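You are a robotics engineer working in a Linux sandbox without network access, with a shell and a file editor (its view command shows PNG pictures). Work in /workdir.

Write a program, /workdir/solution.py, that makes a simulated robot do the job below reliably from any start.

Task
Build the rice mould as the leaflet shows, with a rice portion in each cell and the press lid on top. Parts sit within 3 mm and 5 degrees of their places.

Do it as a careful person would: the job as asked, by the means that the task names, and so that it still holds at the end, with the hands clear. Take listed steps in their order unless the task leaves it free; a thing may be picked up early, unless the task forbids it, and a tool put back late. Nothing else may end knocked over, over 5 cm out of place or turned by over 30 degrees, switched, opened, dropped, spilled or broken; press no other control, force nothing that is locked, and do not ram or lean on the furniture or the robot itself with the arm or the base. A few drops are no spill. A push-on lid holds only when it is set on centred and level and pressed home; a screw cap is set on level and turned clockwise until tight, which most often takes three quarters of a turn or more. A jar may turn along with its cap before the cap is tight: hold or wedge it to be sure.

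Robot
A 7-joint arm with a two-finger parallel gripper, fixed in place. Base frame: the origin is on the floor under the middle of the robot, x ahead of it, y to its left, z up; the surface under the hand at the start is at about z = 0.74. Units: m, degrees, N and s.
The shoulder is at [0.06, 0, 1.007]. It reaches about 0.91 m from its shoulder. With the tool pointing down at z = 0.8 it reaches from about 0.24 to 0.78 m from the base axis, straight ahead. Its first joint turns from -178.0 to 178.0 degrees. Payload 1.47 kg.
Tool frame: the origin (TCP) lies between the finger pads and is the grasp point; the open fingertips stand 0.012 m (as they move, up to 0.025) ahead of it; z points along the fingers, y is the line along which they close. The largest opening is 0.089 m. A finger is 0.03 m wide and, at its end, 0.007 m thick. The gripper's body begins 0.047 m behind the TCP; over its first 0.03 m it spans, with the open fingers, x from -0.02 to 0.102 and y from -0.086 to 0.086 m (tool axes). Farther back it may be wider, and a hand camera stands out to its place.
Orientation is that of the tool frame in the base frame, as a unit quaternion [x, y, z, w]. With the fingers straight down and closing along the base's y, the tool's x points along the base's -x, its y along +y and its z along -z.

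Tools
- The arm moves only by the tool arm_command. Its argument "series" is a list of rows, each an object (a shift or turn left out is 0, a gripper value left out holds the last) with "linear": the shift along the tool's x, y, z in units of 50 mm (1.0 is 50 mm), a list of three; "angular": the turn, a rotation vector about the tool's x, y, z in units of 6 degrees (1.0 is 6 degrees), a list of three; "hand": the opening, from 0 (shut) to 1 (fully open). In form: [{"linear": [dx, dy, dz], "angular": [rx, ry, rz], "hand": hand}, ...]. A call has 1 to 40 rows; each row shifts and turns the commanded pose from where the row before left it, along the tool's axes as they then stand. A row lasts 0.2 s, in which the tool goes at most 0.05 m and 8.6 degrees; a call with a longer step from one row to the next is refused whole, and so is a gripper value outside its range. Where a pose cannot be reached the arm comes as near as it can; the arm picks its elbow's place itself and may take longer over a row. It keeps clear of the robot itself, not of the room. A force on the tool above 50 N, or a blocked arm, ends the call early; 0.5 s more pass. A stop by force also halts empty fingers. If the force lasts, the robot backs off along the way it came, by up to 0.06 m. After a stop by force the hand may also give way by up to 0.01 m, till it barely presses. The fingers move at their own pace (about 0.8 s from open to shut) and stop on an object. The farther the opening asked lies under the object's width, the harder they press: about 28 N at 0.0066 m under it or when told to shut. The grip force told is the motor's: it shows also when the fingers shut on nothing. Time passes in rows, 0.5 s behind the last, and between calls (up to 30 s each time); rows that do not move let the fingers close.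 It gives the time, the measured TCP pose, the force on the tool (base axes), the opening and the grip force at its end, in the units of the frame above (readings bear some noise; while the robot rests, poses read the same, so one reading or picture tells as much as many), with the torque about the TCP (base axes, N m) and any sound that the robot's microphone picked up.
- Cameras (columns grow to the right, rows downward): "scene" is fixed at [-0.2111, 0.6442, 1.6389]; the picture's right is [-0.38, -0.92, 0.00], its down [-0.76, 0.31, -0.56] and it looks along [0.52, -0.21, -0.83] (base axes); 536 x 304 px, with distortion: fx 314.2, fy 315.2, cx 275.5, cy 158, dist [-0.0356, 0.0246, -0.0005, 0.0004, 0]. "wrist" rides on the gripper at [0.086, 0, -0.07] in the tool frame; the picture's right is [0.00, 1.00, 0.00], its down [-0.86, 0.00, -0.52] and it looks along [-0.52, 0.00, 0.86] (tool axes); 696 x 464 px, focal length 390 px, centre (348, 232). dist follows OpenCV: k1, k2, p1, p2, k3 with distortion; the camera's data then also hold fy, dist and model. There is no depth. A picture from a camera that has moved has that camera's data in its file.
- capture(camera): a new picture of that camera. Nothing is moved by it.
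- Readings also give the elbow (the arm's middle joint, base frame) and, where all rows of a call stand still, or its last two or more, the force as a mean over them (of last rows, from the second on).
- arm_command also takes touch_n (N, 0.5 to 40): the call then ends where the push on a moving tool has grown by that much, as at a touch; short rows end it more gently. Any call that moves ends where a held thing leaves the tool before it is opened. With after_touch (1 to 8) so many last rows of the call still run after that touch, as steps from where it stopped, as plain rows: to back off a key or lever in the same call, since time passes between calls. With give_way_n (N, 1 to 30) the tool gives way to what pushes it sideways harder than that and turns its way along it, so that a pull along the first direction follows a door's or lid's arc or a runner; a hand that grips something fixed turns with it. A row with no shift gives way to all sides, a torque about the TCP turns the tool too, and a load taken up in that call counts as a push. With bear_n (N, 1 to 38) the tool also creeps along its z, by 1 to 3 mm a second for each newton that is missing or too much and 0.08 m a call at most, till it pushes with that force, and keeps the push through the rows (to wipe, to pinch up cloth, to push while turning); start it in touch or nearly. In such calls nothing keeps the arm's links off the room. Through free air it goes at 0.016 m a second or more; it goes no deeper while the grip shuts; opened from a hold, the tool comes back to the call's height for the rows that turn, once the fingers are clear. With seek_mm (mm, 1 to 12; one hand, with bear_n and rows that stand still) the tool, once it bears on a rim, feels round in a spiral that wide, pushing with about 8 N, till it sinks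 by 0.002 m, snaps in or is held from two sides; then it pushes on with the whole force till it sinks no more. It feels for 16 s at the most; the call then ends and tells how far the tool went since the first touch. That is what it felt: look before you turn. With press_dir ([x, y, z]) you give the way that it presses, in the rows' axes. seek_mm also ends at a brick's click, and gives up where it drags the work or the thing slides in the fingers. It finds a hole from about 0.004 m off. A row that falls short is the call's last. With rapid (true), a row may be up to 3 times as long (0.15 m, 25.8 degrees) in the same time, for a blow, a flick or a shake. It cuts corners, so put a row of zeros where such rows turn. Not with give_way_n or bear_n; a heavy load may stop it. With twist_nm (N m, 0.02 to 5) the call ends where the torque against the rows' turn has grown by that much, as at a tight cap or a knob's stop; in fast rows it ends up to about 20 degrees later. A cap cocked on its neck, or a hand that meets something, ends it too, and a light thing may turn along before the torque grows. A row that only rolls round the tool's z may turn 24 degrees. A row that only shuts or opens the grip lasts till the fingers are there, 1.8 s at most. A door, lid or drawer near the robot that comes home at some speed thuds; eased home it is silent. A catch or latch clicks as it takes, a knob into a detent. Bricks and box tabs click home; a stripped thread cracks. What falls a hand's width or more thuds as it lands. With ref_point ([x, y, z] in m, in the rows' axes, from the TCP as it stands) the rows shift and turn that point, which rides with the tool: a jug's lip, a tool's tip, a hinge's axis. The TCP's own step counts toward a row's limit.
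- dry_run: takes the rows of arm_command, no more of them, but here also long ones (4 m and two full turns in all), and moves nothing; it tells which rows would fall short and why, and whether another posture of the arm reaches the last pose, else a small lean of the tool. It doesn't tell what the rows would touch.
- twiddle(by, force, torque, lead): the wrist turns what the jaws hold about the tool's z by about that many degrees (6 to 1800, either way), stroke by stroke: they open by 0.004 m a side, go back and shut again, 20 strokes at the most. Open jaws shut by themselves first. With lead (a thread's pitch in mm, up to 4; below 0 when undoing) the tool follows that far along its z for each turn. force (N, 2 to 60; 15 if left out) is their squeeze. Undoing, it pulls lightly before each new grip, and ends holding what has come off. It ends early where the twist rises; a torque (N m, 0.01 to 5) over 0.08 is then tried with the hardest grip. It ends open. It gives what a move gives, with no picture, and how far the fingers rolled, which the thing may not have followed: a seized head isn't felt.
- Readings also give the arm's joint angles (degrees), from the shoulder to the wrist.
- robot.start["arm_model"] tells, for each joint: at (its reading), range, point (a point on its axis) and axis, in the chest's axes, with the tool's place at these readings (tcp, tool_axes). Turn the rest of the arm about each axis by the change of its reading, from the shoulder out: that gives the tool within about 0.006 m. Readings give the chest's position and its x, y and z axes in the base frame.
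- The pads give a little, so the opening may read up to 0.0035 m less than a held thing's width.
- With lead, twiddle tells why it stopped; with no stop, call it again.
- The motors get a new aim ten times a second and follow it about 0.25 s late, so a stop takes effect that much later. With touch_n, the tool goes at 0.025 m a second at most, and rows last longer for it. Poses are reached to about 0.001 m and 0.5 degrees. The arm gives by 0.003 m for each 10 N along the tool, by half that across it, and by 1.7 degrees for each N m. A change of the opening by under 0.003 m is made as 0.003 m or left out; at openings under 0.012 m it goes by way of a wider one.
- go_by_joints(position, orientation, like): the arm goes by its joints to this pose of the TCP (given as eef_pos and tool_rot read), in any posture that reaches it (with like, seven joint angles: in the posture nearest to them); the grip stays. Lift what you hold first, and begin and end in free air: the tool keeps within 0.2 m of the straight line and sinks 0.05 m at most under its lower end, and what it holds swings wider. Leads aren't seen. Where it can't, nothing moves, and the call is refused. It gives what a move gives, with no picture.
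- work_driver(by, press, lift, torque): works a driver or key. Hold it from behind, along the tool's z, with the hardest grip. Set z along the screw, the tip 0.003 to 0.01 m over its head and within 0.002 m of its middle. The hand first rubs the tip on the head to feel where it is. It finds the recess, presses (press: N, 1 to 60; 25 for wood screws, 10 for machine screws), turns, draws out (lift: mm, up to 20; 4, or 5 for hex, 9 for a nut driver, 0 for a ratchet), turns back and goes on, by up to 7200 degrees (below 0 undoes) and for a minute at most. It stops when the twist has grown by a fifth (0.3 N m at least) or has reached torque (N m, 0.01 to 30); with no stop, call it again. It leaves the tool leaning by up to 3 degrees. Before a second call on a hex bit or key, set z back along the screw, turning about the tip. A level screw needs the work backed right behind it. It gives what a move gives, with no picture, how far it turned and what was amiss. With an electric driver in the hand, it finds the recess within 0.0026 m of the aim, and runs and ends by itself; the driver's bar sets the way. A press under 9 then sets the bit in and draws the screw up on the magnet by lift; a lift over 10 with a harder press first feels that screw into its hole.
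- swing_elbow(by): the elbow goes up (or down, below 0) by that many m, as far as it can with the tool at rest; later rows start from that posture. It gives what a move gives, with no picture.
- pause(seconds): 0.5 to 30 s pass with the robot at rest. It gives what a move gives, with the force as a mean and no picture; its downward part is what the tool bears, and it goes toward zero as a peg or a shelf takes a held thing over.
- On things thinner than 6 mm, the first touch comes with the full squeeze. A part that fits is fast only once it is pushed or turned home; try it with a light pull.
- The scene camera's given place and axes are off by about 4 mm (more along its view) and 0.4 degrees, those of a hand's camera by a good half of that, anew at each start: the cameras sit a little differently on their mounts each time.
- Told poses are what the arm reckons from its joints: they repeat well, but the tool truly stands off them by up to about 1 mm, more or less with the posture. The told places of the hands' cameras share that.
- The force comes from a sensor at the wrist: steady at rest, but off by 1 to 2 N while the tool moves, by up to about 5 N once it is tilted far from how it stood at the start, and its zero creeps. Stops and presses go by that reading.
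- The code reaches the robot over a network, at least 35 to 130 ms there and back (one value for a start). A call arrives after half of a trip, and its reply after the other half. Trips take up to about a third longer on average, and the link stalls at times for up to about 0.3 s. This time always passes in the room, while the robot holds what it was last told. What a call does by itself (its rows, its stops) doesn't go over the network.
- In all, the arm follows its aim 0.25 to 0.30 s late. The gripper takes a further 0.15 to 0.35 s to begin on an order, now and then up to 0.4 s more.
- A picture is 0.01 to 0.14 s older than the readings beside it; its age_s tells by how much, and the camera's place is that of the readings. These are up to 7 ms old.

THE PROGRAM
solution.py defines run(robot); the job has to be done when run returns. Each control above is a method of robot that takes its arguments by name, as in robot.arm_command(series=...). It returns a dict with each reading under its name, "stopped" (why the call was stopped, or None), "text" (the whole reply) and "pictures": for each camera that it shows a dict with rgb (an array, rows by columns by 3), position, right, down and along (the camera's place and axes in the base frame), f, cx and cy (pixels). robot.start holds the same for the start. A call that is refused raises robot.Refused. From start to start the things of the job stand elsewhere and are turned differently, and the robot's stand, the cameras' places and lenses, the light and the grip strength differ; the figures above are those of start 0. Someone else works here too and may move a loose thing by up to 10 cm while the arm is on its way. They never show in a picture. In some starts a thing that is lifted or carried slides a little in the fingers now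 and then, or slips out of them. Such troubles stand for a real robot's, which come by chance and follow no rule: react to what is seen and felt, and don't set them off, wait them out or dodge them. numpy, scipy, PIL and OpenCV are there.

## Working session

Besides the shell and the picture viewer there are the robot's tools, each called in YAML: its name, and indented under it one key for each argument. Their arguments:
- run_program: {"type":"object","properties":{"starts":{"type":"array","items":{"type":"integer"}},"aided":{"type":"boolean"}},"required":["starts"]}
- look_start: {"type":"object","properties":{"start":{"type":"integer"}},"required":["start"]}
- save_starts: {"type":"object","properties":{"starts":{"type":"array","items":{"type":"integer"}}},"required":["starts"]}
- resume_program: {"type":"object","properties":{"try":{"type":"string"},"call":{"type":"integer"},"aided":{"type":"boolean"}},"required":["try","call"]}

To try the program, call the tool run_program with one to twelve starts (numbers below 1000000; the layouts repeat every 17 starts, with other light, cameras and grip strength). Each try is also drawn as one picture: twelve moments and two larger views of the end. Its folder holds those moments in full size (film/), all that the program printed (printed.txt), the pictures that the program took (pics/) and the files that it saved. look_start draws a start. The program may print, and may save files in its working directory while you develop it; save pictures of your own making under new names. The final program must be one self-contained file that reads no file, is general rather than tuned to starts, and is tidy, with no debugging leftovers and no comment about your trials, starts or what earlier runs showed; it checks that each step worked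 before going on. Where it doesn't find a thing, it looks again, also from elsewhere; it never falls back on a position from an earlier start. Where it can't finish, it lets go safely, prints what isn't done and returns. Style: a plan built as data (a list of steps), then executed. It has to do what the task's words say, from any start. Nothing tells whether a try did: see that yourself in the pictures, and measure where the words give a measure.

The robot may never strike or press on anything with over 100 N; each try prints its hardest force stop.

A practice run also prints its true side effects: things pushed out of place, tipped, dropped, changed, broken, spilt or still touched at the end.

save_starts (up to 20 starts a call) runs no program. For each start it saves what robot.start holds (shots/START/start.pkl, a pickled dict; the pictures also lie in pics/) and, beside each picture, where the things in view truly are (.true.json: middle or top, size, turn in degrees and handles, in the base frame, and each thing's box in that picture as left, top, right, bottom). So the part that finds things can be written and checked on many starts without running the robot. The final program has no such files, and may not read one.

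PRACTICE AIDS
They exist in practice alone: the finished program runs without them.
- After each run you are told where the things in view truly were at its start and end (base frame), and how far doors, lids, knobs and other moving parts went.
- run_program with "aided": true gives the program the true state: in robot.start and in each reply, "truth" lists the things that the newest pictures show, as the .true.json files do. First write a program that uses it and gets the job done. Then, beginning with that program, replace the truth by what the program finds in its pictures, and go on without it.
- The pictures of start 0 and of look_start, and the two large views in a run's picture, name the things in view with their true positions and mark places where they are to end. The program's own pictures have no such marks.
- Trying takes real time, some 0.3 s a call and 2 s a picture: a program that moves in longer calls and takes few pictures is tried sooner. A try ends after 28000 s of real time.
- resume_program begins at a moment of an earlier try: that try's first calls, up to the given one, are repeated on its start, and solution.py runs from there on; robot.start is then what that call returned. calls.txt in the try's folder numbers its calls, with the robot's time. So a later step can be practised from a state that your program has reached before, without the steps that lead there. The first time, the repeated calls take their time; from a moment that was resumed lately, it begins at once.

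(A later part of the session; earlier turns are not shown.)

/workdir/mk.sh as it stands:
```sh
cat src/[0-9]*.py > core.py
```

```bash
cd /workdir && sed -n 801,1240p core.py
```

```text
        self.shoulder = self.points[1]
        self.full_stretch = np.linalg.norm(np.diff(self.points[[1, 3, 5]], axis=0), axis=1).sum()
        wrist = apply(inverse(self.tool), self.points[5])
        self.flange, self.wrist_step = -wrist[2], np.hypot(*wrist[:2])

    def forward(self, angles):
        turns = Rotation.from_rotvec(self.axes * (angles - self.zero)[:, None]).as_matrix()
        frame, axes, points = np.eye(4), [], []
        for turn, axis, point in zip(turns, self.axes, self.points):
            axes.append(frame[:3, :3] @ axis)
            points.append(apply(frame, point))
            joint = np.eye(4)
            joint[:3, :3], joint[:3, 3] = turn, point - turn @ point
            frame = frame @ joint
        return frame @ self.tool, np.array(axes), np.array(points)

    def bearing(self, point):
        return np.degrees(np.arctan2(point[1] - self.shoulder[1], point[0] - self.shoulder[0]))

    def radius(self, point):
        return float(np.linalg.norm(point[:2] - self.shoulder[:2]))

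    def at(self, bearing, radius, height):
        return np.array([*(self.shoulder[:2] + radius * level(0, 0, 0, bearing)[:2, 0]), height])

    def wrist(self, tool):
        """About where the wrist joint is with the tool at that pose."""
        flange = apply(tool, (0, 0, -self.flange))
        toward = self.shoulder - flange
        toward -= tool[:3, 2] * (toward @ tool[:3, 2])
        return flange + self.wrist_step * toward / np.linalg.norm(toward)

    def wrist_boxes(self, tool):
        middles = [apply(tool, (0, 0, -0.14)), apply(tool, (0, 0, -0.2)), self.wrist(tool)]
        return [(pose(middle), np.full(3, 0.05)) for middle in middles]

    def near_enough(self, target):
        """A quick test of whether the wrist can come near enough for this pose."""
        return np.linalg.norm(self.wrist(target) - self.shoulder) < self.full_stretch - 0.006

    def solve(self, target, swing):
        """Joint angles for the pose with the third joint at swing, or None if there are none with some margin."""
        bearing = self.bearing(target[:3, 3])
        angles = np.radians([bearing - swing, 10, swing, 90, 0, 75, wrap(bearing - yaw_of(target))])
        for _ in range(40):
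            tool, axes, points = self.forward(angles)
            miss = np.r_[target[:3, 3] - tool[:3, 3], 0.3 * np.radians(turn_of(target @ inverse(tool)))]
            if np.linalg.norm(miss) < 1e-4:
                degrees = np.degrees(angles)
                degrees[6] = wrap(degrees[6])
                inside = np.all((degrees > self.limits[:, 0] + 8) & (degrees < self.limits[:, 1] - 8))
                bent = np.linalg.norm(points[5] - self.shoulder) < self.full_stretch - 0.006
                return degrees if inside and bent else None
            slopes = np.vstack([np.cross(axes, tool[:3, 3] - points).T, 0.3 * axes.T])
            slopes[:, 2] = 0
            step = slopes.T @ np.linalg.solve(slopes @ slopes.T + 1e-4 * np.eye(6), miss)
            angles = angles + step * min(1.0, 0.4 / (np.abs(step).max() + 1e-9))
        return None

    def posture(self, target):
        for swing in (0, 30, -30, 60, -60) if self.near_enough(target) else ():
            angles = self.solve(target, swing)
            if angles is not None:
                return angles
        return None

    def strain(self, *targets):
        """A cost for poses near the end of the last joint's range; infinite if one is out of reach or folds the arm up."""
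        postures = [self.posture(target) for target in targets]
        if any(angles is None or angles[3] > 155 for angles in postures):
            return np.inf
        return sum(abs(angles[2]) + abs(angles[6]) / 20 + max(0.0, abs(angles[6]) - 130) for angles in postures)


class Arm:
    """Moves the tool and keeps track of the commanded pose, which each row builds on."""

    def __init__(self, robot):
        self.robot, self.joints = robot, Joints(robot.start)
        self.reading = robot.start
        self.aim = self.measured()
        self.correction = np.eye(4)
        self.offsets = [self.aim[:3, 3] - (camera_frame(robot.start["pictures"]["wrist"]) @ inverse(MOUNT))[:3, 3]]
        self.settled = True
        CLOCK[0] = self  #dev

    def measured(self):
        frame = pose(self.reading["eef_pos"])
        frame[:3, :3] = Rotation.from_quat(self.reading["tool_rot"]).as_matrix()
        return frame

    @property
    def offset(self):
        """The steady difference between the arm's own coordinates and those of its camera."""
        return pose(np.mean(self.offsets, axis=0))

    @property
    def tool(self):
        return inverse(self.offset) @ self.measured()

    @property
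    def goal(self):
        return inverse(self.offset) @ self.aim

    @property
    def opening(self):
        return self.reading["grip_width"]

    def run_rows(self, rows, aims, **options):
        """Send rows. Returns why they were cut short, or None."""
        before = self.aim
        self.reading = self.robot.arm_command(series=rows, **options)
        if self.reading["stopped"] and "as was asked" not in self.reading["stopped"]:  #dev
            note("STOPPED", self.reading["stopped"], self.reading["eef_pos"], self.opening)  #dev
        if "sound" in self.reading["text"]:  #dev
            note("SOUND", [l for l in self.reading["text"].splitlines() if "sound" in l])  #dev
        self.settled, stopped = False, self.reading["stopped"]
        self.aim = aims[-1]
        if stopped or "bear_n" in options:
            now = self.measured()
            self.aim = now
            if stopped and "as was asked" in stopped:
                line = np.array([before] + aims)[:, :3, 3]
                line = np.concatenate([np.linspace(a, b, 40) for a, b in zip(line, line[1:])])
                nearest = np.linalg.norm(line - now[:3, 3], axis=1).argmin()
                self.aim = aims[nearest // 40].copy()
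                self.aim[:3, 3] = line[nearest]
        return stopped

    def move(self, *targets, step=0.04, turn=7.0, opening=None, rest=0, **options):
        """Go through these tool poses in straight lines, step metres and turn degrees a row at most."""
        aims, last = [], self.aim
        for target in targets:
            target = self.offset @ target
            change = inverse(last) @ target
            count = int(np.ceil(max(np.linalg.norm(change[:3, 3]) / step, np.linalg.norm(turn_of(change)) / turn) - 1e-6))
            aims += [last @ pose(change[:3, 3] * k / count, turn_of(change) * k / count) for k in range(1, count + 1)]
            last = target
        aims += [last] * max(rest, opening is not None and not aims and abs(opening - self.opening) > 0.003)
        for first in range(0, len(aims), 40):
            batch = aims[first:first + 40]
            changes = [inverse(a) @ b for a, b in zip([self.aim] + batch, batch)]
            rows = [{"linear": (c[:3, 3] / 0.05).tolist(), "angular": (turn_of(c) / 6).tolist()} for c in changes]
            if opening is not None:
                rows[0]["hand"] = min(opening / FULL_OPENING, 1.0)
            stopped = self.run_rows(rows, batch, **options)
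            if stopped:
                return stopped
        self.settled = self.settled or rest >= 2
        return None

    def grip(self, opening):
        """Drive the fingers to that opening. A finger that nudges the part first may cut the order short."""
        for _ in range(3):
            if not self.run_rows([{"hand": min(opening / FULL_OPENING, 1.0)}], [self.aim]):
                return

    def swing(self, target):
        """Go to the pose by the joints, into the posture with the elbow up. Returns why it was cut short, or None."""
        aim = self.offset @ target
        angles = self.joints.posture(aim)
        if angles is None:
            raise Trouble("a pose is out of reach")
        try:
            self.reading = self.robot.go_by_joints(position=aim[:3, 3].tolist(), like=angles.tolist(),
                                                   orientation=Rotation.from_matrix(aim[:3, :3]).as_quat().tolist())
        except self.robot.Refused:
            note("SWING REFUSED")  #dev
            floor = min(self.goal[2, 3], target[2, 3]) + 0.02
            way = [self.joints.forward(np.radians(between))[0] for between in np.linspace(self.reading["joint angles"], angles, 12)]
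            return self.move(*[raised(tool, max(0.0, floor - tool[2, 3])) for tool in way[1:-1]], target, step=0.03)
        self.settled, self.aim = False, self.measured() if self.reading["stopped"] else aim
        if self.reading["stopped"] or "sound" in self.reading["text"]:  #dev
            note("SWING STOPPED", self.reading["eef_pos"], [l for l in self.reading["text"].splitlines() if "sound" in l])  #dev
        return self.reading["stopped"]

    def rest(self):
        """Let the arm come to rest in free air, and go on from where it truly stands."""
        if not self.settled:
            self.reading, self.settled = self.robot.pause(seconds=0.5), True
        if np.linalg.norm((self.aim - self.measured())[:3, 3]) > 0.0008:
            self.aim = self.measured()

    def look(self):
        self.rest()
        reply = self.robot.capture(camera="wrist")
        self.truth = reply.get("truth")  #dev
        view = View(reply["pictures"]["wrist"], self.correction, self.opening)
        self.offsets.append(self.measured()[:3, 3] - view.tool[:3, 3])
        return view


# ---------------------------------------------------------------- the work table

def place_of(kind, index):
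    """Where the leaflet puts a part, in the frame of the base."""
    height = MOULD_TOP - BASE_TOP
    if kind == "wall":
        return level(0, 0, 0, 180 * index) @ level(0, GROOVE_Y, height, 0)
    if kind == "divider":
        return level(SLOT_X[index], 0, height, 90)
    if kind == "rice":
        return level(CELL_X[index], 0, SIZE["rice"][2], 90)
    return level(0, 0, height + SIZE["lid"][2], 0)


class Bench:
    """What is known to lie where, and the moves and looks that the steps are made of."""

    def __init__(self, robot):
        self.arm = Arm(robot)
        self.joints = self.arm.joints
        scene = robot.start["pictures"]["scene"]
        eye, along = np.array(scene["position"]), np.array(scene["along"])
        self.ahead = self.joints.bearing(eye + along * (TABLE - eye[2]) / along[2])
        self.base = None
        self.loose = []
        self.built = {}
        self.held = None
        self.grasp = None
        self.taken_at = None
        self.tries_in_hand = 0

    def standing(self, but=None):
        """All parts known to be on the table or in the mould."""
        parts = [part for part in self.loose if part is not but]
        if self.base:
            parts += [self.base] + [Part(kind, self.base.frame @ frame) for (kind, _), frame in self.built.items()]
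        return parts

    def obstacles(self, but=None):
        return [box for part in self.standing(but) for box in part.boxes()]

    def carried(self, tool):
        return [Part(self.held.kind, tool @ self.held.frame)] if self.held else []

    def spare(self, name):
        return [part for part in self.loose if part.name == name]

    def missing(self, name):
        """How many parts of that name are not built in yet."""
        return COUNT[name] - sum(kind == name for kind, _ in self.built)

    def place(self, kind, index):
        """Where a part has to go. A divider goes by the slots of the walls as they stand."""
        if kind != "divider":
            return self.base.frame @ place_of(kind, index)
        ends = [apply(self.base.frame @ self.built["wall", side], (x, SLOT_DEPTH - SIZE["wall"][1] / 2, 0))
                for side, x in enumerate((SLOT_X[index], -SLOT_X[index]))]
        return level(*(ends[0] + ends[1]) / 2, np.degrees(np.arctan2(*(ends[0] - ends[1])[1::-1])))

    def walls_lean(self):
        """Whether the tops of the two walls stand farther apart or closer than the grooves allow."""
        return not self.missing("wall") and abs(self.built["wall", 0][1, 3] - self.built["wall", 1][1, 3] - 2 * GROOVE_Y) > 0.0035

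    # Moving

    def above(self, tool):
        """The pose raised until the hand and its load pass over everything."""
        boxes = hand_boxes(tool, 0.03) + [box for part in self.carried(tool) for box in part.boxes()]
        top = max([MOULD_TOP] + [box_corners(*box)[:, 2].max() for box in self.obstacles()])
        return raised(tool, max(0.0, top + 0.03 - lowest(boxes)))

    def drawn_in(self, tool):
        """The pose drawn back from the leaflet, which stands behind the parts."""
        point = tool[:3, 3]
        if point[2] > 1.08:
            return tool
        inside = self.joints.at(self.joints.bearing(point), min(self.joints.radius(point), 0.6), point[2])
        return pose(inside - point) @ tool

    def fly(self, target, opening=None):
        """Go to the pose over the top of everything."""
        here = self.arm.goal
        if gap(here, target) < 0.11 and np.linalg.norm(turn_of(inverse(here) @ target)) < 25:
            return self.go(self.above(here), self.above(target), target, opening=opening)
        self.go(self.above(here), self.drawn_in(self.above(here)), opening=opening)
        stopped = self.arm.swing(self.drawn_in(self.above(target)))
        if stopped:
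            raise Trouble("a move was stopped: " + stopped)
        self.go(self.above(target), target)

    def go(self, *targets, **options):
        """Move through free air."""
        stopped = self.arm.move(*targets, step=0.03 if self.held else 0.04, **options)
        if stopped:
            raise Trouble("a move was stopped: " + stopped)

    # Looking

    def camera_at(self, bearing, radius, height, lean):
        """The tool pose with the camera at that place round the robot and the hand leaning outwards."""
        return pose(self.joints.at(bearing, radius, height), (0, 0, bearing)) @ DOWN @ pose(turn=(0, lean, 0)) @ pose(-MOUNT[:3, 3])

    def camera_over(self, point, height=1.12):
        """A tool pose from which the surroundings of a point on the table are in view."""
        distance = self.joints.radius(point)
        radius = np.clip(distance - 0.03, 0.36, 0.62)
        return self.camera_at(self.joints.bearing(point), radius, height, 24 + np.degrees(np.arctan2(distance - radius, height - TABLE)))

    def look_round(self, point, stands):
        """Pictures of a point, one for each turn of the hand, distance of the camera and lean."""
        views = []
        for turn, distance, lean in stands:
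            hand = level(0, 0, 0, turn) @ DOWN @ pose(turn=(0, lean, 0)) @ pose(turn=turn_of(MOUNT))
            tools = [pose(point, (0, 0, self.joints.bearing(point))) @ pose(turn=(0, -outward, 0)) @ hand
                     @ pose((0, 0.03, -distance)) @ inverse(MOUNT) for outward in (0, 12, 24, 36)]
            self.fly(min(tools, key=lambda tool: self.joints.posture(tool) is None), opening=FULL_OPENING)
            views.append(self.arm.look())
        return views

    def sweep(self, near=None):
        """Pictures of the table from more and more places, the first one from over the point near."""
        tools = [self.camera_at(self.ahead + turn, *ring) for *ring, turns in SURVEY for turn in turns]
        for tool in ([] if near is None else [self.camera_over(near)]) + tools:
            self.fly(tool, opening=None if self.held else FULL_OPENING)
            view = self.arm.look()
            yield view.without(self.carried(view.tool))

    def findings(self, view, name):
        if name == "base" and self.built:
            walls = search(view, "wall", MOULD_TOP - SIZE["wall"][2])
            found = [(quality, Part(name, wall.frame @ inverse(place_of("wall", index))))
                     for quality, wall in walls for index in (0, 1) if ("wall", index) in self.built]
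            return [(quality, base) for quality, base in found
                    if abs(wrap(yaw_of(base.frame) - yaw_of(self.base.frame))) < 90 and colour_share(view, base)[0] > 0.15]
        found = search_rice(view) if name == "rice" else search(view, name)
        if name == "wall" and len(found) < self.missing(name):
            found += [(0.9 * quality, flat) for quality, flat in search(view, "flat wall")
                      if quality > 0.85 and not any(flat.covers(wall.frame[:3, 3], 0.012) for _, wall in found)]
        boards = [part for part in self.standing() if part.kind in ("base", "rack") and part.kind != name]
        return [(quality, part) for quality, part in found if not any(board.covers(part.frame[:3, 3], -0.01) for board in boards)]

    def survey(self, wanted, near=None):
        """Look over the table until these numbers of parts are found."""
        found = {name: [] for name in wanted}
        unsure = list(wanted)
        for view in self.sweep(near):
            for name in unsure:
                found[name] = distinct(found[name] + self.findings(view, name))
            unsure = [name for name in wanted if sum(quality > 0.75 for quality, _ in found[name]) < wanted[name]]
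            if not unsure:
                break
        note("survey", {k: [(round(float(q), 2), p.kind) if p.flat else round(float(q), 2) for q, p in v] for k, v in found.items()})  #dev
        return [part for name in wanted for _, part in found[name][:self.missing(name)]]

    def restock(self, wanted, near=None):
        """Forget where the parts of these names were, and find them anew."""
        self.loose = [part for part in self.loose if part.name not in wanted]
        self.loose += self.survey(wanted, near)

    def find_dividers(self, near):
        """See which dividers stand in the rack, and whether one has fallen near that point or anywhere else."""
        views = self.look_round(np.array([*near[:2], TABLE + 0.02]), ROUND_A_STRAY)
        racks = [rack for rack in self.spare("rack") if gap(rack.frame, pose(near)) < 0.25]
        if not self.spare("rack") or any(fit(views, rack, dividers_in(rack), reach=0.012) < 0.68 for rack in racks):
            self.restock({"rack": 1}, near)
            racks = self.spare("rack")
            for rack in racks:
                views = self.look_round(rack.frame[:3, 3], ROUND_A_STRAY)
                fit(views, rack, dividers_in(rack), reach=0.012)
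        self.loose = [part for part in self.loose if part.name != "divider" or not (part.flat or racks)]
        for rack in racks:
            slots = dividers_in(rack)
            self.loose += [one for one in slots if stands_in(views, one, [rack] + [other for other in slots if other is not one])]
        note("  in rack", len(self.spare("divider")), "of", self.missing("divider"))  #dev
        if len(self.spare("divider")) >= self.missing("divider") or self.add_stray(views, near, 0.05):
            return
        known = [part for part in self.standing() if part.name == "divider"]
        tried = []
        for view in itertools.chain(views[-1:], self.sweep(near)):
            for point in stray_green(view, known):
                if self.joints.radius(point) < 0.8 and all(np.linalg.norm(point - other) > 0.05 for other in tried):
                    tried.append(point)
                    if self.add_stray(self.look_round(point, ROUND_A_STRAY), point, 0.06):
                        return
        self.restock({"rack": 1}, near)

    def add_stray(self, views, near, within):
        """Measure a fallen divider that lies near the point in these pictures. False if there is none."""
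        known = [part for part in self.standing() if part.name == "divider"]
        points = [point for view in views for point in stray_green(view, known) if np.linalg.norm((point - near)[:2]) < within]
        stray = points and locate_stray(views, known, self.standing(), np.mean(points, axis=0))
        if not stray:
            return False
        middle, others = stray.frame[:3, 3], self.standing()
        for floor in [TABLE] + [part.frame[2, 3] for part in others if part.covers(middle)]:
            laid = Part(stray.kind, level(*middle[:2], floor + SIZE[stray.kind][2], yaw_of(stray.frame)))
            if (lean_of(stray.frame) < 12 and abs(middle[2] - laid.frame[2, 3]) < 0.006
                    and fit(views, laid, others, reach=0.002) > match(views, stray, others) - 0.1):
                stray = laid
        note("  stray at", show(stray.frame))  #dev
        self.loose.append(stray)
        return True

    def look_again(self, name, near):
        """Find anew the parts of that name that are not built in yet."""
        if name == "divider":
            self.find_dividers(near)
        else:
            self.restock({name: min(self.missing(name), 3)}, near)

    def track(self, view, reach=0.004, needed=0.6):
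        """Bring the poses of the base and of the walls in it up to date. False if they are not there."""
        walls = {index: Part(kind, self.base.frame @ frame) for (kind, index), frame in self.built.items() if kind == "wall"}
        load, base = self.carried(view.tool), Part("base", self.base.frame)
        qualities = [fit([view], wall, load, reach) for wall in walls.values()]
        implied = [inverse(base.frame) @ wall.frame @ inverse(place_of("wall", index)) for index, wall in walls.items()]
        if len(walls) == 2:
            base.frame = base.frame @ level(*sum(implied)[:2, 3] / 2, 0, (yaw_of(implied[0]) + yaw_of(implied[1])) / 2)
            qualities.append(float(np.all(np.abs(implied[0] - implied[1])[:2, 3] < (0.004, 0.012))))
        elif walls:
            if gap(implied[0], np.eye(4)) > 0.002:
                base.frame = base.frame @ implied[0]
            fit([view], base, load + list(walls.values()), 0.002, spread=(0, 0.002, 0, 0, 0, 0.3), search=(1,))
        else:
            qualities.append(fit([view], base, load, reach) - 0.1)
        note("  track", np.round(qualities, 2), show(inverse(self.base.frame) @ base.frame), *map(show, implied))  #dev
        if min(qualities) < needed:
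            return False
        self.base = base
        for index, wall in walls.items():
            self.built["wall", index] = inverse(base.frame) @ wall.frame
        return True

    def follow_base(self, view):
        """Track the base in a close picture; if it has been moved, find it again."""
        if not (self.track(view) or self.track(view, reach=0.012, needed=0.75)):
            self.find_base_again()
            raise Trouble("the base is not where it was")

    def find_base_again(self):
        for base in self.survey({"base": 1}, near=self.base.frame[:3, 3]):
            turned = abs(wrap(yaw_of(base.frame) - yaw_of(self.base.frame))) > 90
            self.base = Part("base", base.frame @ HALF_TURN if turned else base.frame)

# ---------------------------------------------------------------- taking a part

# A way to grip a part. Its frame lies in the middle of the top of what is gripped, with the fingers shutting along y.
# Then come the width between the pads, how deep the fingertips may bite, how far along x the grip may be,
```

```bash
cd /workdir && sed -n 1241,1490p core.py
```

```text
# the greatest pitch and roll of the hand, and the cost of choosing this way.
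Grip = collections.namedtuple("Grip", "frame width bites offsets pitch roll cost")
# A chosen grasp: the tool's pose in the loose part's frame as the fingers shut, their opening before,
# the part as it is then held in the tool's frame, and the place that it is bound for.
Grasp = collections.namedtuple("Grasp", "grip approach opening held place")
CROSSWISE = level(0, 0, 0, 90)
GRIPS = {
    "wall": [Grip(pose(), 0.012, (0.033, 0.027, 0.021), (0, 0.02, -0.02, 0.04, -0.04, 0.07, -0.07, 0.10, -0.10), 30, 55, 0)],
    "divider": [Grip(pose(), 0.004, (0.025, 0.020, 0.016), (0, 0.01, -0.01), 30, 45, 0)],
    "rice": [Grip(pose(), 0.033, (0.019,), (0,), 30, 5, 0), Grip(CROSSWISE, 0.051, (0.023, 0.019), (0,), 36, 5, 40)],
    "lid": [Grip(pose((0, 0, HANDLE[2])), 0.022, (0.024, 0.021, 0.018), (0, 0.025, -0.025), 30, 45, 0)],
    "flat wall": [Grip(pose(), 0.050, (0.010,), (0, 0.03, -0.03, 0.06, -0.06, 0.09, -0.09, 0.11, -0.11), 42, 0, 0)],
    "flat divider": [Grip(pose(), 0.040, (0.0035,), (0, 0.015, -0.015), 30, 0, 0),
                     Grip(CROSSWISE, 0.066, (0.0035,), (0, 0.008, -0.008, 0.015, -0.015), 0, 0, 5)],
}
SLACK = 0.015
LIGHT_SQUEEZE = 0.0025
GREATEST_LEAN = 57


def grasp_options(part, solids):
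    """All grasps of a part that is read as one of these solids, the least slanted first.

    A hand that is rolled rolls the part along as it lifts, so the part is then held with no roll, but less deep.
    """
    options = [(grip.cost + 250 * abs(along) + 0.7 * abs(pitch) + abs(roll) + 700 * (grip.bites[0] - bite), solid, grip, along, pitch, roll, bite)
               for solid in solids for grip in GRIPS[solid.kind] for along, bite in itertools.product(grip.offsets, grip.bites)
               for pitch in range(-grip.pitch, grip.pitch + 1, 6) for roll in range(-grip.roll, grip.roll + 1, 5)]
    for _, solid, grip, along, pitch, roll, bite in sorted(options, key=lambda option: option[0]):
        (cos_roll, cos_pitch), (sin_roll, sin_pitch) = np.cos(np.radians([roll, pitch])), np.sin(np.radians([roll, pitch]))
        frame = solid.frame @ grip.frame
        kept = bite * cos_roll - grip.width * abs(sin_roll)
        if kept < 0.003 or frame[2, :3] @ (sin_pitch, -sin_roll * cos_pitch, cos_roll * cos_pitch) < np.cos(np.radians(GREATEST_LEAN)):
            continue
        side, span = np.copysign(0.5, roll), grip.width * cos_roll + bite * abs(sin_roll)
        tips = fingertip(grip.width) * cos_pitch + 0.015 * abs(sin_pitch)
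        slant = pose(turn=(0, pitch, 0)) @ DOWN
        tool = frame @ pose((along, -side * grip.width, -bite), (roll, 0, 0)) @ pose((0, side * span, tips)) @ slant
        hold = grip.frame @ pose((along, 0, tips - kept)) @ slant
        OPT[:] = [solid.kind, along, pitch, roll, bite, grip.width]  #dev
        yield [Grasp(grip, inverse(part.frame) @ tool @ turn, span + SLACK, Part(solid.kind, inverse(hold @ turn)), None)
               for turn in (np.eye(4), HALF_TURN)]


def lookout(bench, part, tool):
    """A pose behind the grasp pose from which the hand sees the part, or None if the arm cannot get to one."""
    long = part.name in ("wall", "lid")
    for back in ((0.06, 0, -0.09), (0.02, 0, -0.12), (-0.02, 0, -0.15)) * long + ((0, 0, -0.06), (0, 0, -0.09)):
        there = tool @ pose(back)
        if np.isfinite(bench.joints.strain(there, bench.drawn_in(bench.above(there)))):
            return there
    return None


def choose_grasp(bench, part, solids, places, but=None):
    """The best grasp that is in reach and clear of all else, both here and at one of the places. None if there is none."""
    joints, obstacles = bench.joints, bench.obstacles(but or part)
    own = part.boxes()[:1] if part.kind == "lid" else []

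    def is_free(tool, opening, more=()):
        hand = hand_boxes(tool, opening) + joints.wrist_boxes(tool)
        return lowest(hand) > TABLE + 0.001 and clear_of(hand, obstacles + list(more), 0.001)

    for pair in grasp_options(part, solids):
        choices = []
        for grasp in pair:
            tool = part.frame @ grasp.approach
            overlooks = (inverse(grasp.held.frame) @ MOUNT)[2, 3] > (0.04 if grasp.held.kind in ("wall", "lid") else 0.02)
            if not (overlooks and joints.near_enough(tool) and clear_of(hand_boxes(pose(), 0)[-1:], grasp.held.boxes(), 0.006)
                    and is_free(tool, grasp.opening, own) and is_free(tool @ pose((0, 0, -0.06)), FULL_OPENING)):
                continue
            for place, frame in places:
                there = frame @ inverse(grasp.held.frame)
                if is_free(raised(there, 0.03 if part.kind == "rice" else 0.004), grasp.grip.width + SLACK):
                    choices.append((joints.strain(tool, there), grasp._replace(place=place)))
        for strain, grasp in sorted(choices, key=lambda choice: choice[0]):
            if np.isfinite(strain) and lookout(bench, part, part.frame @ grasp.approach) is not None:
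                note("grasp", OPT[0].replace(" ", "_"), "r %.3f" % joints.radius(part.frame[:3, 3]), *OPT[1:])  #dev
                return grasp
    return None


def confirm(bench, view, part):
    """Fit a loose part afresh in a close picture. False if it is not there."""
    old, others = part.frame, bench.standing(but=part)
    if part.kind == "rice":
        seen = [other for _, other in bench.findings(view, "rice")]
        bench.loose += [other for other in seen if all(gap(other.frame, known.frame) > 0.025 for known in bench.spare("rice"))]
        for other in seen:
            turn = wrap(yaw_of(other.frame) - yaw_of(old), 180)
            if gap(other.frame, old) < 0.015 and abs(turn) < 25:
                part.frame = level(*other.frame[:3, 3], yaw_of(old) + turn)
                note("  confirm rice", show(inverse(old) @ part.frame), true_off(bench, part))  #dev
                return True
        return False
    if part.kind != "divider":
        if lean_of(part.frame) > 10:
            return fit([view], part, others, 0, (0.0003,) * 3 + (0.3,) * 3) > 0.55
        quality = fit([view], part, others, reach=0.006 if part.flat else 0.012)
        note("  confirm %.2f" % quality, ends_match(view, part), show(inverse(old) @ part.frame), true_off(bench, part))  #dev
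        return quality > (0.55 if part.name == "divider" or ends_match(view, part) else 0.8)
    quality = fit([view], part, others, 0.008, (0, 0.01, 0, 4.0, 0, 2.0), (1, 3))
    slide = divider_slide(view, part, ends=(-1,), spread=(0.02, 0.0001))
    note("  confirm %.2f" % quality, slide, show(inverse(old) @ part.frame), true_off(bench, Part("divider", part.frame @ pose(slide if slide is not None else (0, 0, 0)))))  #dev
    if quality < 0.55 or slide is None:
        return False
    part.frame = part.frame @ pose(slide)
    foot = (0, 0, -SIZE["divider"][2])
    shift = (apply(part.frame, foot) - apply(old, foot)) * (1, 1, 0)
    for rack in bench.spare("rack"):
        if rack.covers(old[:3, 3]):
            for other in [rack] + [other for other in bench.spare("divider") if other is not part and not other.flat]:
                other.frame = pose(shift) @ other.frame
    return True


def holds(bench):
    """Whether the fingers stand as they should on the part that was taken."""
    reading = bench.arm.reading
    return abs(reading["grip_width"] - bench.grasp.grip.width) < 0.0035 and reading["grasp_force"] > 1.0


def take(bench, part, grasp):
    """Look at the part from close by, grip it and lift it."""
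    arm = bench.arm
    bench.fly(lookout(bench, part, part.frame @ grasp.approach), opening=FULL_OPENING)
    if not confirm(bench, arm.look(), part):
        dump(bench, part.name)  #dev
        bench.look_again(part.name, part.frame[:3, 3])
        raise Trouble(f"the {part.name} is not where it was")
    tool = part.frame @ grasp.approach
    before = tool @ pose((0, 0, -0.04))
    bench.go(before, opening=grasp.opening, rest=2)
    arm.rest()
    if arm.move(before, tool, step=0.005, touch_n=3 if part.name == "rice" else 5):
        bench.go(before)
        bench.look_again(part.name, part.frame[:3, 3])
        raise Trouble(f"the fingers met something on their way to the {part.name}")
    if grasp.held.kind == "flat divider":
        # A plate this thin is pinched with the fingertips on the floor; they reach farther as they shut.
        growth = fingertip(grasp.grip.width) - fingertip(grasp.opening)
        if arm.move(raised(tool, -growth - 0.004), step=0.001, touch_n=2):
            note("  floor", show(inverse(tool) @ arm.tool), growth, arm.reading["wrist_force"])  #dev
            tool = raised(tool, arm.tool[2, 3] + growth - 0.0005 - tool[2, 3])
        bench.go(tool)
    arm.grip(grasp.grip.width - LIGHT_SQUEEZE if part.name == "rice" or grasp.held.flat else 0)
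    note("  grip", arm.opening, arm.reading["grasp_force"], arm.reading["wrist_force"], show(inverse(tool) @ arm.tool))  #dev
    bench.loose.remove(part)
    bench.held, bench.grasp, bench.taken_at, bench.tries_in_hand = copy.copy(grasp.held), grasp, tool, 0
    bench.go(raised(tool, 0.03))
    if not holds(bench):
        raise Trouble(f"the {part.name} is not in the fingers")


def let_go(bench):
    """Open the fingers a little, draw them back and open them wide."""
    arm = bench.arm
    arm.grip(bench.grasp.grip.width + (0.007 if bench.held.kind == "rice" else SLACK))
    bench.held = None
    bench.go(raised(arm.goal, 0.05))
    bench.go(arm.goal, opening=FULL_OPENING, rest=4)


def set_down(bench, tool):
    """Lower the held part until it touches, with the tool at about that pose, and leave it there."""
    bench.fly(raised(tool, 0.025))
    bench.arm.move(raised(tool, -0.004), step=0.002, touch_n=3)
    part, = bench.carried(bench.arm.tool)
    let_go(bench)
    return part


def put_back(bench):
    """Free the hand: a wall is stood on the middle of the base, any other part where it was taken."""
    if bench.held.kind == "wall":
        frames = [bench.base.frame @ level(0, 0, SIZE["wall"][2], turn) for turn in (0, 180)]
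        frame = min(frames, key=lambda frame: bench.joints.strain(frame @ inverse(bench.held.frame)))
        set_down(bench, frame @ inverse(bench.held.frame))
        bench.loose.append(Part("wall", frame))
    else:
        part = set_down(bench, bench.taken_at)
        bench.look_again(part.name, part.frame[:3, 3])


def ledges(bench, part):
    """Places where a flat part can lie with a long edge standing out over the side of something, as (that thing, pose on it)."""
    out = []
    for ledge in [bench.base] * (bench.missing("wall") > 0) + bench.spare("rack") + bench.spare("lid"):
        others = [box for other in bench.standing(but=part) for box in other.boxes()[other is ledge:]]
        for turn in (0, 90, 180, 270):
            length, width = SIZE[ledge.kind][:2][::-1 if turn % 180 else 1]
            for along in (0, -0.07, 0.07) if length > 0.2 and part.name == "divider" else (0,):
                on_it = level(0, 0, 0, turn) @ pose((along, width / 2 - 0.005, SIZE[part.kind][2]))
                if clear_of(Part(part.kind, ledge.frame @ on_it).boxes(), others, 0.004):
                    out.append((ledge, on_it))

    def awkwardness(item):
        frame = item[0].frame @ item[1]
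        return abs(wrap(yaw_of(frame) - 90 - bench.joints.bearing(frame[:3, 3]))) + 40 * (item[0].kind == "lid")

    return sorted(out, key=awkwardness)


def lay_on_ledge(bench, part, places):
    """Move a flat part to where a finger can get under it. Returns the part there, or None if there is no way."""
    for ledge, on_it in ledges(bench, part):
        laid = Part(part.kind, ledge.frame @ on_it)
        if not choose_grasp(bench, laid, laid.uprights()[:1], places, but=part):
            continue
        grasp = choose_grasp(bench, part, [part], [(on_it @ turn, laid.frame @ turn) for turn in (np.eye(4), HALF_TURN)])
        if grasp:
            note("  ledge", ledge.kind, show(on_it))  #dev
            take(bench, part, grasp)
            bench.fly(raised(ledge.frame @ grasp.place @ inverse(bench.held.frame), 0.09))
            view, seen = bench.arm.look(), Part(ledge.kind, ledge.frame)
            if fit([view], seen, bench.carried(view.tool) + [p for p in bench.standing(but=ledge) if p is not ledge], reach=0.008) > 0.6:
                note("  ledge moved", show(inverse(ledge.frame) @ seen.frame))  #dev
                ledge.frame = seen.frame
            if not holds(bench):
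                raise Trouble(f"the {part.name} has left the fingers")
            set_down(bench, ledge.frame @ grasp.place @ inverse(bench.held.frame))
            bench.loose.append(Part(part.kind, ledge.frame @ on_it))
            return bench.loose[-1]
    return None


def fetch(bench, name, indices):
    """Take a loose part of that name for one of these places: the nearest that can be had."""
    if not bench.spare(name):
        bench.look_again(name, (bench.spare("rack") + [bench.base])[0].frame[:3, 3] if name == "divider" else None)
    turns = (0,) if name == "wall" else (0, 180)
    places = [(index, bench.place(name, index) @ level(0, 0, 0, turn)) for index in indices for turn in turns]
    # What has fallen comes first: it may lie in the way, and a wall needs the empty base to lie on.
    for part in sorted(bench.spare(name), key=lambda part: (not part.flat, bench.joints.radius(part.frame[:3, 3]))):
        grasp = choose_grasp(bench, part, part.uprights(), places)
        if part.flat and not grasp:
            part = lay_on_ledge(bench, part, places)
            grasp = part and choose_grasp(bench, part, part.uprights(), places)
        if grasp:
            return take(bench, part, grasp)
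    for part in bench.spare(name)[:1]:
        bench.look_again(name, part.frame[:3, 3])
    raise Trouble(f"no {name} can be found and taken")
OPT = []  #dev

# ---------------------------------------------------------------- putting a part in

# Where the hand stops to look on its way in: ahead of, beside and above its place.
STATIONS = {"wall": ((0.07, 0, 0.07), (0, 0, 0.02)), "divider": ((0, 0, 0.055),), "rice": ((0, 0, 0.06),), "lid": ((0, 0.13, 0.08),)}
# How deep each part goes into its fit, and the play of the lid's pads along and across the mould.
```

```bash
cd /workdir && sed -n 1491,1770p core.py
```

```text
ENTRY = {"wall": GROOVE_DEPTH, "divider": SIZE["divider"][2], "lid": LID_PADS}
LID_PLAY = (0.0056, 0.016)


def hold_in(view, held, grip):
    """The true pose of a held part, which may have slid in the fingers. None if it is not made out."""
    if held.kind == "rice":
        length, width, height = SIZE["rice"]
        span, rounding = (length, 0.01) if grip.width == width else (width, 0.015)
        middle = held.frame @ grip.frame @ pose(-Z * height / 2)
        slide = slide_of(view, "rice", middle, (span / 2, height / 2), rounding, (1,), (0.005, 0.0005))
        return None if slide is None or abs(slide[0]) > 0.012 else held.frame @ pose(apply(grip.frame, slide))
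    if held.kind == "divider":
        slide = divider_slide(view, held, ends=(1, -1), spread=(0.005, 0.005))
        if slide is None:
            return None
        held.frame = held.frame @ pose(slide)
        return held.frame if fit([view], held, (), 0, (0, 0.001, 0, 0.1, 0, 0.5)) > 0.4 else None
    if held.kind == "wall":
        turns, spread, search = (np.eye(4), HALF_TURN), (0.005, 0.001, 0.004, 0.1, 4.0, 0.5), (0, 2, 4)
        best, frame = 0.55, None
    else:
        # The lid's edges may not show against the base; it then goes by its grasp and by touch.
        turns, spread, search = (np.eye(4),), (0, 0.0002, 0.004, 0.1, 4.0, 0.3), (2, 4)
        best, frame = 0.7, held.frame
    for slide in np.arange(0, grip.bites[0] + 0.002, 0.008):
        for turn in turns:
            part = Part(held.kind, raised(held.frame @ turn, -slide))
            quality = fit([view], part, (), 0.008, spread, search) - 3 * slide
            if quality > best:
                best, frame = quality, part.frame
        if best > 0.8:
            break
    note("  hold quality %.2f" % best)  #dev
    return frame


def check_hold(bench, view):
    name = bench.held.kind
    note("  inhand", bench.arm.opening, bench.arm.reading["grasp_force"], true_off(bench, bench.carried(view.tool)[0]))  #dev
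    if not holds(bench):
        raise Trouble(f"the {name} has left the fingers")
    frame = hold_in(view, *bench.carried(view.tool), bench.grasp.grip)
    if frame is None:
        raise Trouble(f"the {name} does not sit in the fingers as it should")
    note("  held", show(inverse(view.tool @ bench.held.frame) @ frame), true_off(bench, Part(name, frame)))  #dev
    bench.held.frame = inverse(view.tool) @ frame


def tool_for(bench, index):
    """The tool pose that brings the held part to its place, the easier way round."""
    kind = bench.held.kind
    tools = [bench.place(kind, index) @ level(0, 0, 0, turn) @ inverse(bench.held.frame) for turn in (0, 180)[:1 + (kind != "wall")]]
    return min(tools, key=bench.joints.strain)


def feel(bench, *targets, **options):
    """Move the held part until it touches something. Returns whether it did."""
    stopped = bench.arm.move(*targets, **options)
    if not holds(bench):
        raise Trouble(f"the {bench.held.kind} has left the fingers")
    return bool(stopped)


def seat(bench, tool):
    """Lower the held part into its fit, feeling round for it if it stands on the rim. Returns whether it went in."""
    arm, entry = bench.arm, ENTRY[bench.held.kind]
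    feel(bench, raised(tool, entry + 0.004), step=0.005, touch_n=3)
    for size in (0, 0.0015, 0.003):
        if size:
            ring = ((0, 1), (0, -1), (1, -1), (1, 1), (-1, 1), (-1, -1), (0, 0))
            way = level(0, 0, 0, yaw_of(tool))[:3, :2]
            feel(bench, *[pose(size * way @ corner) @ arm.goal for corner in ring], step=0.0008, bear_n=4,
                 press_dir=(-arm.goal[2, :3]).tolist())
            feel(bench, raised(tool, arm.goal[2, 3] - tool[2, 3] + 0.001))
        feel(bench, raised(tool, -0.005), step=0.002, touch_n=3)
        note("  seat", size, show(inverse(tool) @ arm.tool), arm.reading["wrist_force"], arm.reading["ft_torque"])  #dev
        if arm.tool[2, 3] < tool[2, 3] + min(0.4 * entry, 0.006):
            return True
    return False


def centre_lid(bench):
    """The lid's pads have play in the cells: feel for both ends of it, along and across, and stop in the middle."""
    arm = bench.arm
    middle = raised(arm.goal, 0.002)
    for axis, play in zip(bench.base.frame[:3, :2].T, LID_PLAY):
        ends = []
        for sign in (1, -1):
            feel(bench, middle, step=0.002, rest=2)
            if feel(bench, pose(sign * (play + 0.003) * axis) @ middle, step=0.0007, touch_n=2.5):
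                ends.append((arm.tool - middle)[:3, 3] @ axis)
        note("  centre", np.round(ends, 4))  #dev
        if len(ends) == 2 and abs(ends[0] - ends[1] - play) < 0.004:
            middle = pose(np.mean(ends) * axis) @ middle
    feel(bench, middle, step=0.002, rest=2)
    feel(bench, raised(middle, -0.006), step=0.001, touch_n=2)


def put(bench):
    """Bring the held part to its place and let go of it."""
    arm, kind, index = bench.arm, bench.held.kind, bench.grasp.place
    for ahead, aside, height in STATIONS[kind]:
        tool = tool_for(bench, index)
        bench.fly(pose(level(0, 0, 0, yaw_of(tool))[:3, :3] @ (ahead, aside, height)) @ tool)
        view = arm.look()
        check_hold(bench, view)
        bench.follow_base(view)
        if bench.walls_lean():
            raise Trouble("a wall leans in its groove")
    tool = tool_for(bench, index)
    if np.linalg.norm(turn_of(inverse(arm.goal) @ tool)) > 25:
        raise Trouble(f"the {kind} has to come in the other way round")
    if kind == "rice":
        tool = raised(tool, MOULD_TOP + 0.002 - lowest(finger_boxes(tool, bench.grasp.grip.width)))
        bench.go(raised(tool, 0.022))
        if feel(bench, tool, step=0.004, touch_n=2) and arm.tool[2, 3] > tool[2, 3] + 0.004:
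            raise Trouble("the rice portion does not go in")
    elif kind == "lid":
        bench.go(raised(tool, 0.08))
        seat(bench, tool)
        centre_lid(bench)
    elif not seat(bench, tool):
        bench.go(raised(arm.goal, ENTRY[kind] + 0.01))
        bench.find_base_again()
        raise Trouble(f"the {kind} does not go in")
    let_go(bench)


def verify(bench, kind, index):
    """Look at the place of a part that has left the hand, and note it as built in if it sits there."""
    if kind == "lid":
        sides = [bench.base.frame @ level(0, 0, 0, turn) @ pose((0.03, 0, 0.2)) @ DOWN for turn in (90, -90)]
        bench.fly(min(sides, key=bench.joints.strain))
    view = bench.arm.look()
    if kind in ("divider", "rice"):
        bench.track(view)
    place, others = bench.place(kind, index), bench.standing()
    part = Part(kind, place)
    if kind == "rice":
        ridge = view.project(apply(place, [(x, y, -0.003) for x in (-0.012, 0, 0.012) for y in (-0.005, 0, 0.005)]))
        seen = view.sample(view.colour(kind), ridge).mean() > 0.6
        note("  check rice", view.sample(view.colour(kind), ridge).mean())  #dev
    elif kind == "divider":
        quality = fit([view], part, others, 0.003, (0, 0.002, 0, 0, 0, 2.0), (1,))
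        slide = divider_slide(view, part, ends=(-1,), spread=(0.0001, 0.02))
        seen = quality > 0.6 and slide is not None
        part.frame = part.frame @ pose(slide if seen else (0, 0, 0))
        note("  check %.2f" % quality, show(inverse(place) @ part.frame))  #dev
    else:
        quality = fit([view], part, (), 0.012, (0.01, 0.01, 0.005, 0.2, 2.0, 3.0), (0, 1, 2))
        seen = quality > 0.6
        note("  check %.2f" % quality, show(inverse(place) @ part.frame))  #dev
    off = inverse(place) @ part.frame
    note("  placed", true_off(bench, Part(kind, bench.base.frame @ place_of(kind, index))))  #dev
    if seen and np.abs(off[:3, 3]).max() < 0.0045 and np.linalg.norm(turn_of(off)) < 3:
        bench.built[kind, index] = place_of(kind, index)
        return
    if seen:
        bench.loose.append(part)
    else:
        bench.look_again(kind, place[:3, 3])
    raise Trouble(f"the {kind} does not sit in its place")


def right_walls(bench):
    """Pinch each wall by its top, so that one that leans in its groove stands upright again."""
    arm = bench.arm
    for index in (0, 1):
        place = bench.base.frame @ place_of("wall", index)
        tool = min((place @ level(0, 0, fingertip(0.012) - 0.006, turn) @ DOWN for turn in (0, 180)), key=bench.joints.strain)
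        bench.fly(raised(tool, 0.015), opening=0.03)
        if not arm.move(tool, step=0.003, touch_n=3):
            arm.grip(SIZE["wall"][1] + 0.001)
            arm.grip(0.03)
        bench.built["wall", index] = place_of("wall", index)
    bench.go(raised(arm.goal, 0.05), opening=FULL_OPENING)
    bench.follow_base(arm.look())


def true_off(bench, part):  #dev
    truth = bench.arm.truth  #dev
    if not truth:  #dev
        return ""  #dev
    truth = truth["things"] if isinstance(truth, dict) else truth  #dev
    mid = apply(part.frame, (0, 0, 0.004 if part.kind == "lid" else -SIZE[part.kind][2] / 2))  #dev
    c = [t for t in truth if part.name in t["name"] and "rack" not in t["name"]]  #dev
    if not c:  #dev
        return "T none"  #dev
    t = min(c, key=lambda t: np.linalg.norm(t["centre"] - mid))  #dev
    d = (t["centre"] - mid) @ part.frame[:3, :3] * 1000  #dev
    return "T(%.1f %.1f %.1f yaw %.0f tilt %.0f)" % (*d, wrap(t["yaw"] + 90 * (part.name in ("rice", "divider")) - yaw_of(part.frame), 180), t["tilt"])  #dev
def dump(bench, kind):  #dev
    truth = bench.arm.truth or []  #dev
    truth = truth["things"] if isinstance(truth, dict) else truth  #dev
    note("  TRUTH", [(t["name"][-4:], t["centre"], t["yaw"], t["tilt"]) for t in truth if kind in t["name"]])  #dev


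# ---------------------------------------------------------------- the plan

def measure_base(bench):
    """Find the base and use it to measure how the wrist camera sits."""
    found = bench.survey({"base": 1})
    if not found:
        raise Trouble("the base is not to be seen")
    bench.arm.correction = calibrate(bench.look_round(found[0].frame[:3, 3], ROUND_THE_BASE), found[0])
    note("cal", show(bench.arm.correction), show(found[0].frame))  #dev
    bench.base = found[0]


def find_parts(bench):
    bench.restock({"wall": 2, "rack": 1, "rice": 3, "lid": 1})
    bench.loose += [divider for rack in bench.spare("rack") for divider in dividers_in(rack)]


def after_slip(bench):
    """The fingers have lost their part: see where it has gone. It may even have dropped into its place."""
    (part,), place = bench.carried(bench.arm.tool), bench.grasp.place
    note("LOST", part.kind, show(part.frame))  #dev
    bench.held = None
    bench.go(raised(bench.arm.goal, 0.03), opening=FULL_OPENING, rest=4)
    if not part.flat and gap(part.frame, bench.place(part.kind, place)) < 0.01:
        return verify(bench, part.kind, place)
    bench.look_again(part.name, part.frame[:3, 3])
    dump(bench, part.name)  #dev


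def build(bench, name, indices, count):
    """Build in parts of that name, at these places, until so many of them sit there."""
    if bench.held and not holds(bench):
        after_slip(bench)
    if bench.held and (bench.tries_in_hand >= 2 or bench.held.flat or bench.walls_lean()):
        put_back(bench)
    if bench.walls_lean():
        right_walls(bench)
    free = [index for index in indices if (name, index) not in bench.built]
    if len(indices) - len(free) < count:
        if not bench.held:
            fetch(bench, name, free)
        bench.tries_in_hand += 1
        put(bench)
        verify(bench, name, bench.grasp.place)


def clear_hand(bench):
    """Lay down what is still held and lift the open hand clear."""
    if bench.held and holds(bench):
        put_back(bench)
    bench.held = None
    bench.go(raised(bench.above(bench.arm.goal), 0.02), opening=FULL_OPENING)


PLAN = ([("find the base", measure_base, ()), ("find the parts", find_parts, ())]
        + [(f"wall {count}", build, ("wall", (0, 1), count)) for count in (1, 2)]
        + [(f"divider {index + 1}", build, ("divider", (index,), 1)) for index in (0, 5, 2, 3, 1, 4)]
        + [(f"rice portion {index + 1}", build, ("rice", (index,), 1)) for index in range(5)]
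        + [("press lid", build, ("lid", (0,), 1))])


def attempt(robot, bench, name, step, arguments, tries):
    """Run a step until it works. Returns whether it did."""
    for _ in range(tries):
        try:
            step(bench, *arguments)
            return True
        except (Trouble, robot.Refused) as trouble:
            print(f"{name}: {trouble}")
            note("TROUBLE", str(trouble)[:70])  #dev
    return False


def run(robot):
    bench = Bench(robot)
    for number, (name, step, arguments) in enumerate(PLAN):
        note("==", name)  #dev
        if not attempt(robot, bench, name, step, arguments, tries=7):
            print("Not done:", ", ".join(name for name, _, _ in PLAN[number:]))
            break
    attempt(robot, bench, "clear the hand", clear_hand, (), tries=3)
    print("END" + " " * 3000)  #dev
```

```bash
cd /workdir && cat > fin.sh <<'EOF'
sh mk.sh
python3 - <<'PY'
import re
text = "".join(l for l in open("core.py") if not l.rstrip().endswith("#dev"))
text = re.sub(r"\n+(# -{20,} [^\n]*)\n+", r"\n\n\n\1\n\n", text)
text = re.sub(r"\n{4,}", "\n\n\n", text).rstrip() + "\n"
open("solution.py", "w").write(text)
PY
EOF
sh fin.sh; wc -l solution.py; python3 -m pyflakes solution.py; python3 -m pycodestyle --version; awk '{ if (length($0) > 130) print FNR": "length($0) }' solution.py; grep -n -i -E "dev|note\(|show\(|truth|CLOCK|OPT\b|dump" solution.py; python3 - <<'PY'
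import ast,re
src=open('/workdir/solution.py').read()
t=ast.parse(src)
names=[]
for n in ast.walk(t):
    if isinstance(n,(ast.FunctionDef,ast.ClassDef)): names.append(n.name)
for n in t.body:
    if isinstance(n,ast.Assign):
        for x in ast.walk(n.targets[0]):
            if isinstance(x,ast.Name): names.append(x.id)
for n in set(names):
    if len(re.findall(r'\b'+n+r'\b',src))<2: print('unused',n)
# unused locals
for f in ast.walk(t):
    if isinstance(f,ast.FunctionDef):
        st={};ld=set()
        for x in ast.walk(f):
            if isinstance(x,ast.Name):
                if isinstance(x.ctx,ast.Store): st[x.id]=x.lineno
                else: ld.add(x.id)
        for a in f.args.args:
            if a.arg not in ld and a.arg!='self': print('unused arg',f.name,a.arg)
        for k,l in st.items():
            if k not in ld and k!='_': print('unused local',f.name,k,l)
PY
```

```text
1713 solution.py
417: 133
592: 141
752: 133
962: 132
1082: 132
1088: 137
1252: 146
1259: 135
1433: 137
1465: 133
1516: 133
632:def slots_show(view, wall):
668:                quality *= ramp(slots_show(view, part), 0.03, 0.12)
unused run
python3.13: No module named pyflakes
python3.13: No module named pycodestyle
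```

```bash
cd /workdir && ls; ls runs | tail -5; ls shots | head -30; cat tr.sh
```

```text
base.py
core.py
dev.py
ed.py
exp_head.py
fin.sh
mk.sh
mont.py
o.png
o1.txt
o2.txt
old_solution_014.py
pics
replay.py
runs
shots
solution.py
src
start0
t_51.py
t_c2.py
t_cal.py
t_cal2.py
t_cal3.py
t_col.py
t_end.py
t_f.py
t_false.py
t_find.py
t_flat.py
t_h.py
t_inh.py
t_lid.py
t_lid2.py
t_plan.py
t_rack.py
t_reach.py
t_rice.py
t_stray.py
t_stray2.py
t_v.py
t_w.py
t_w2.py
tr.sh
v
x_cross.py
x_drop.py
x_dropw.py
x_move.py
x_res.py
x_survey.py
x_wall.py
x_wall2.py
025_start71
025_start72
026_start68
026_start69
026_start73
0
1
10
11
12
13
14
15
16
17
2
26
3
4
43
5
6
7
8
9
for d in runs/$1_start*; do echo "--- $d"; grep -E "TROUBLE|LOST|REFUSED|STOPPED|Not done|stray|ledge|in rack|SOUND|Error|flat" $d/printed.txt | cut -c1-190 | head -${2:-14}; done
```

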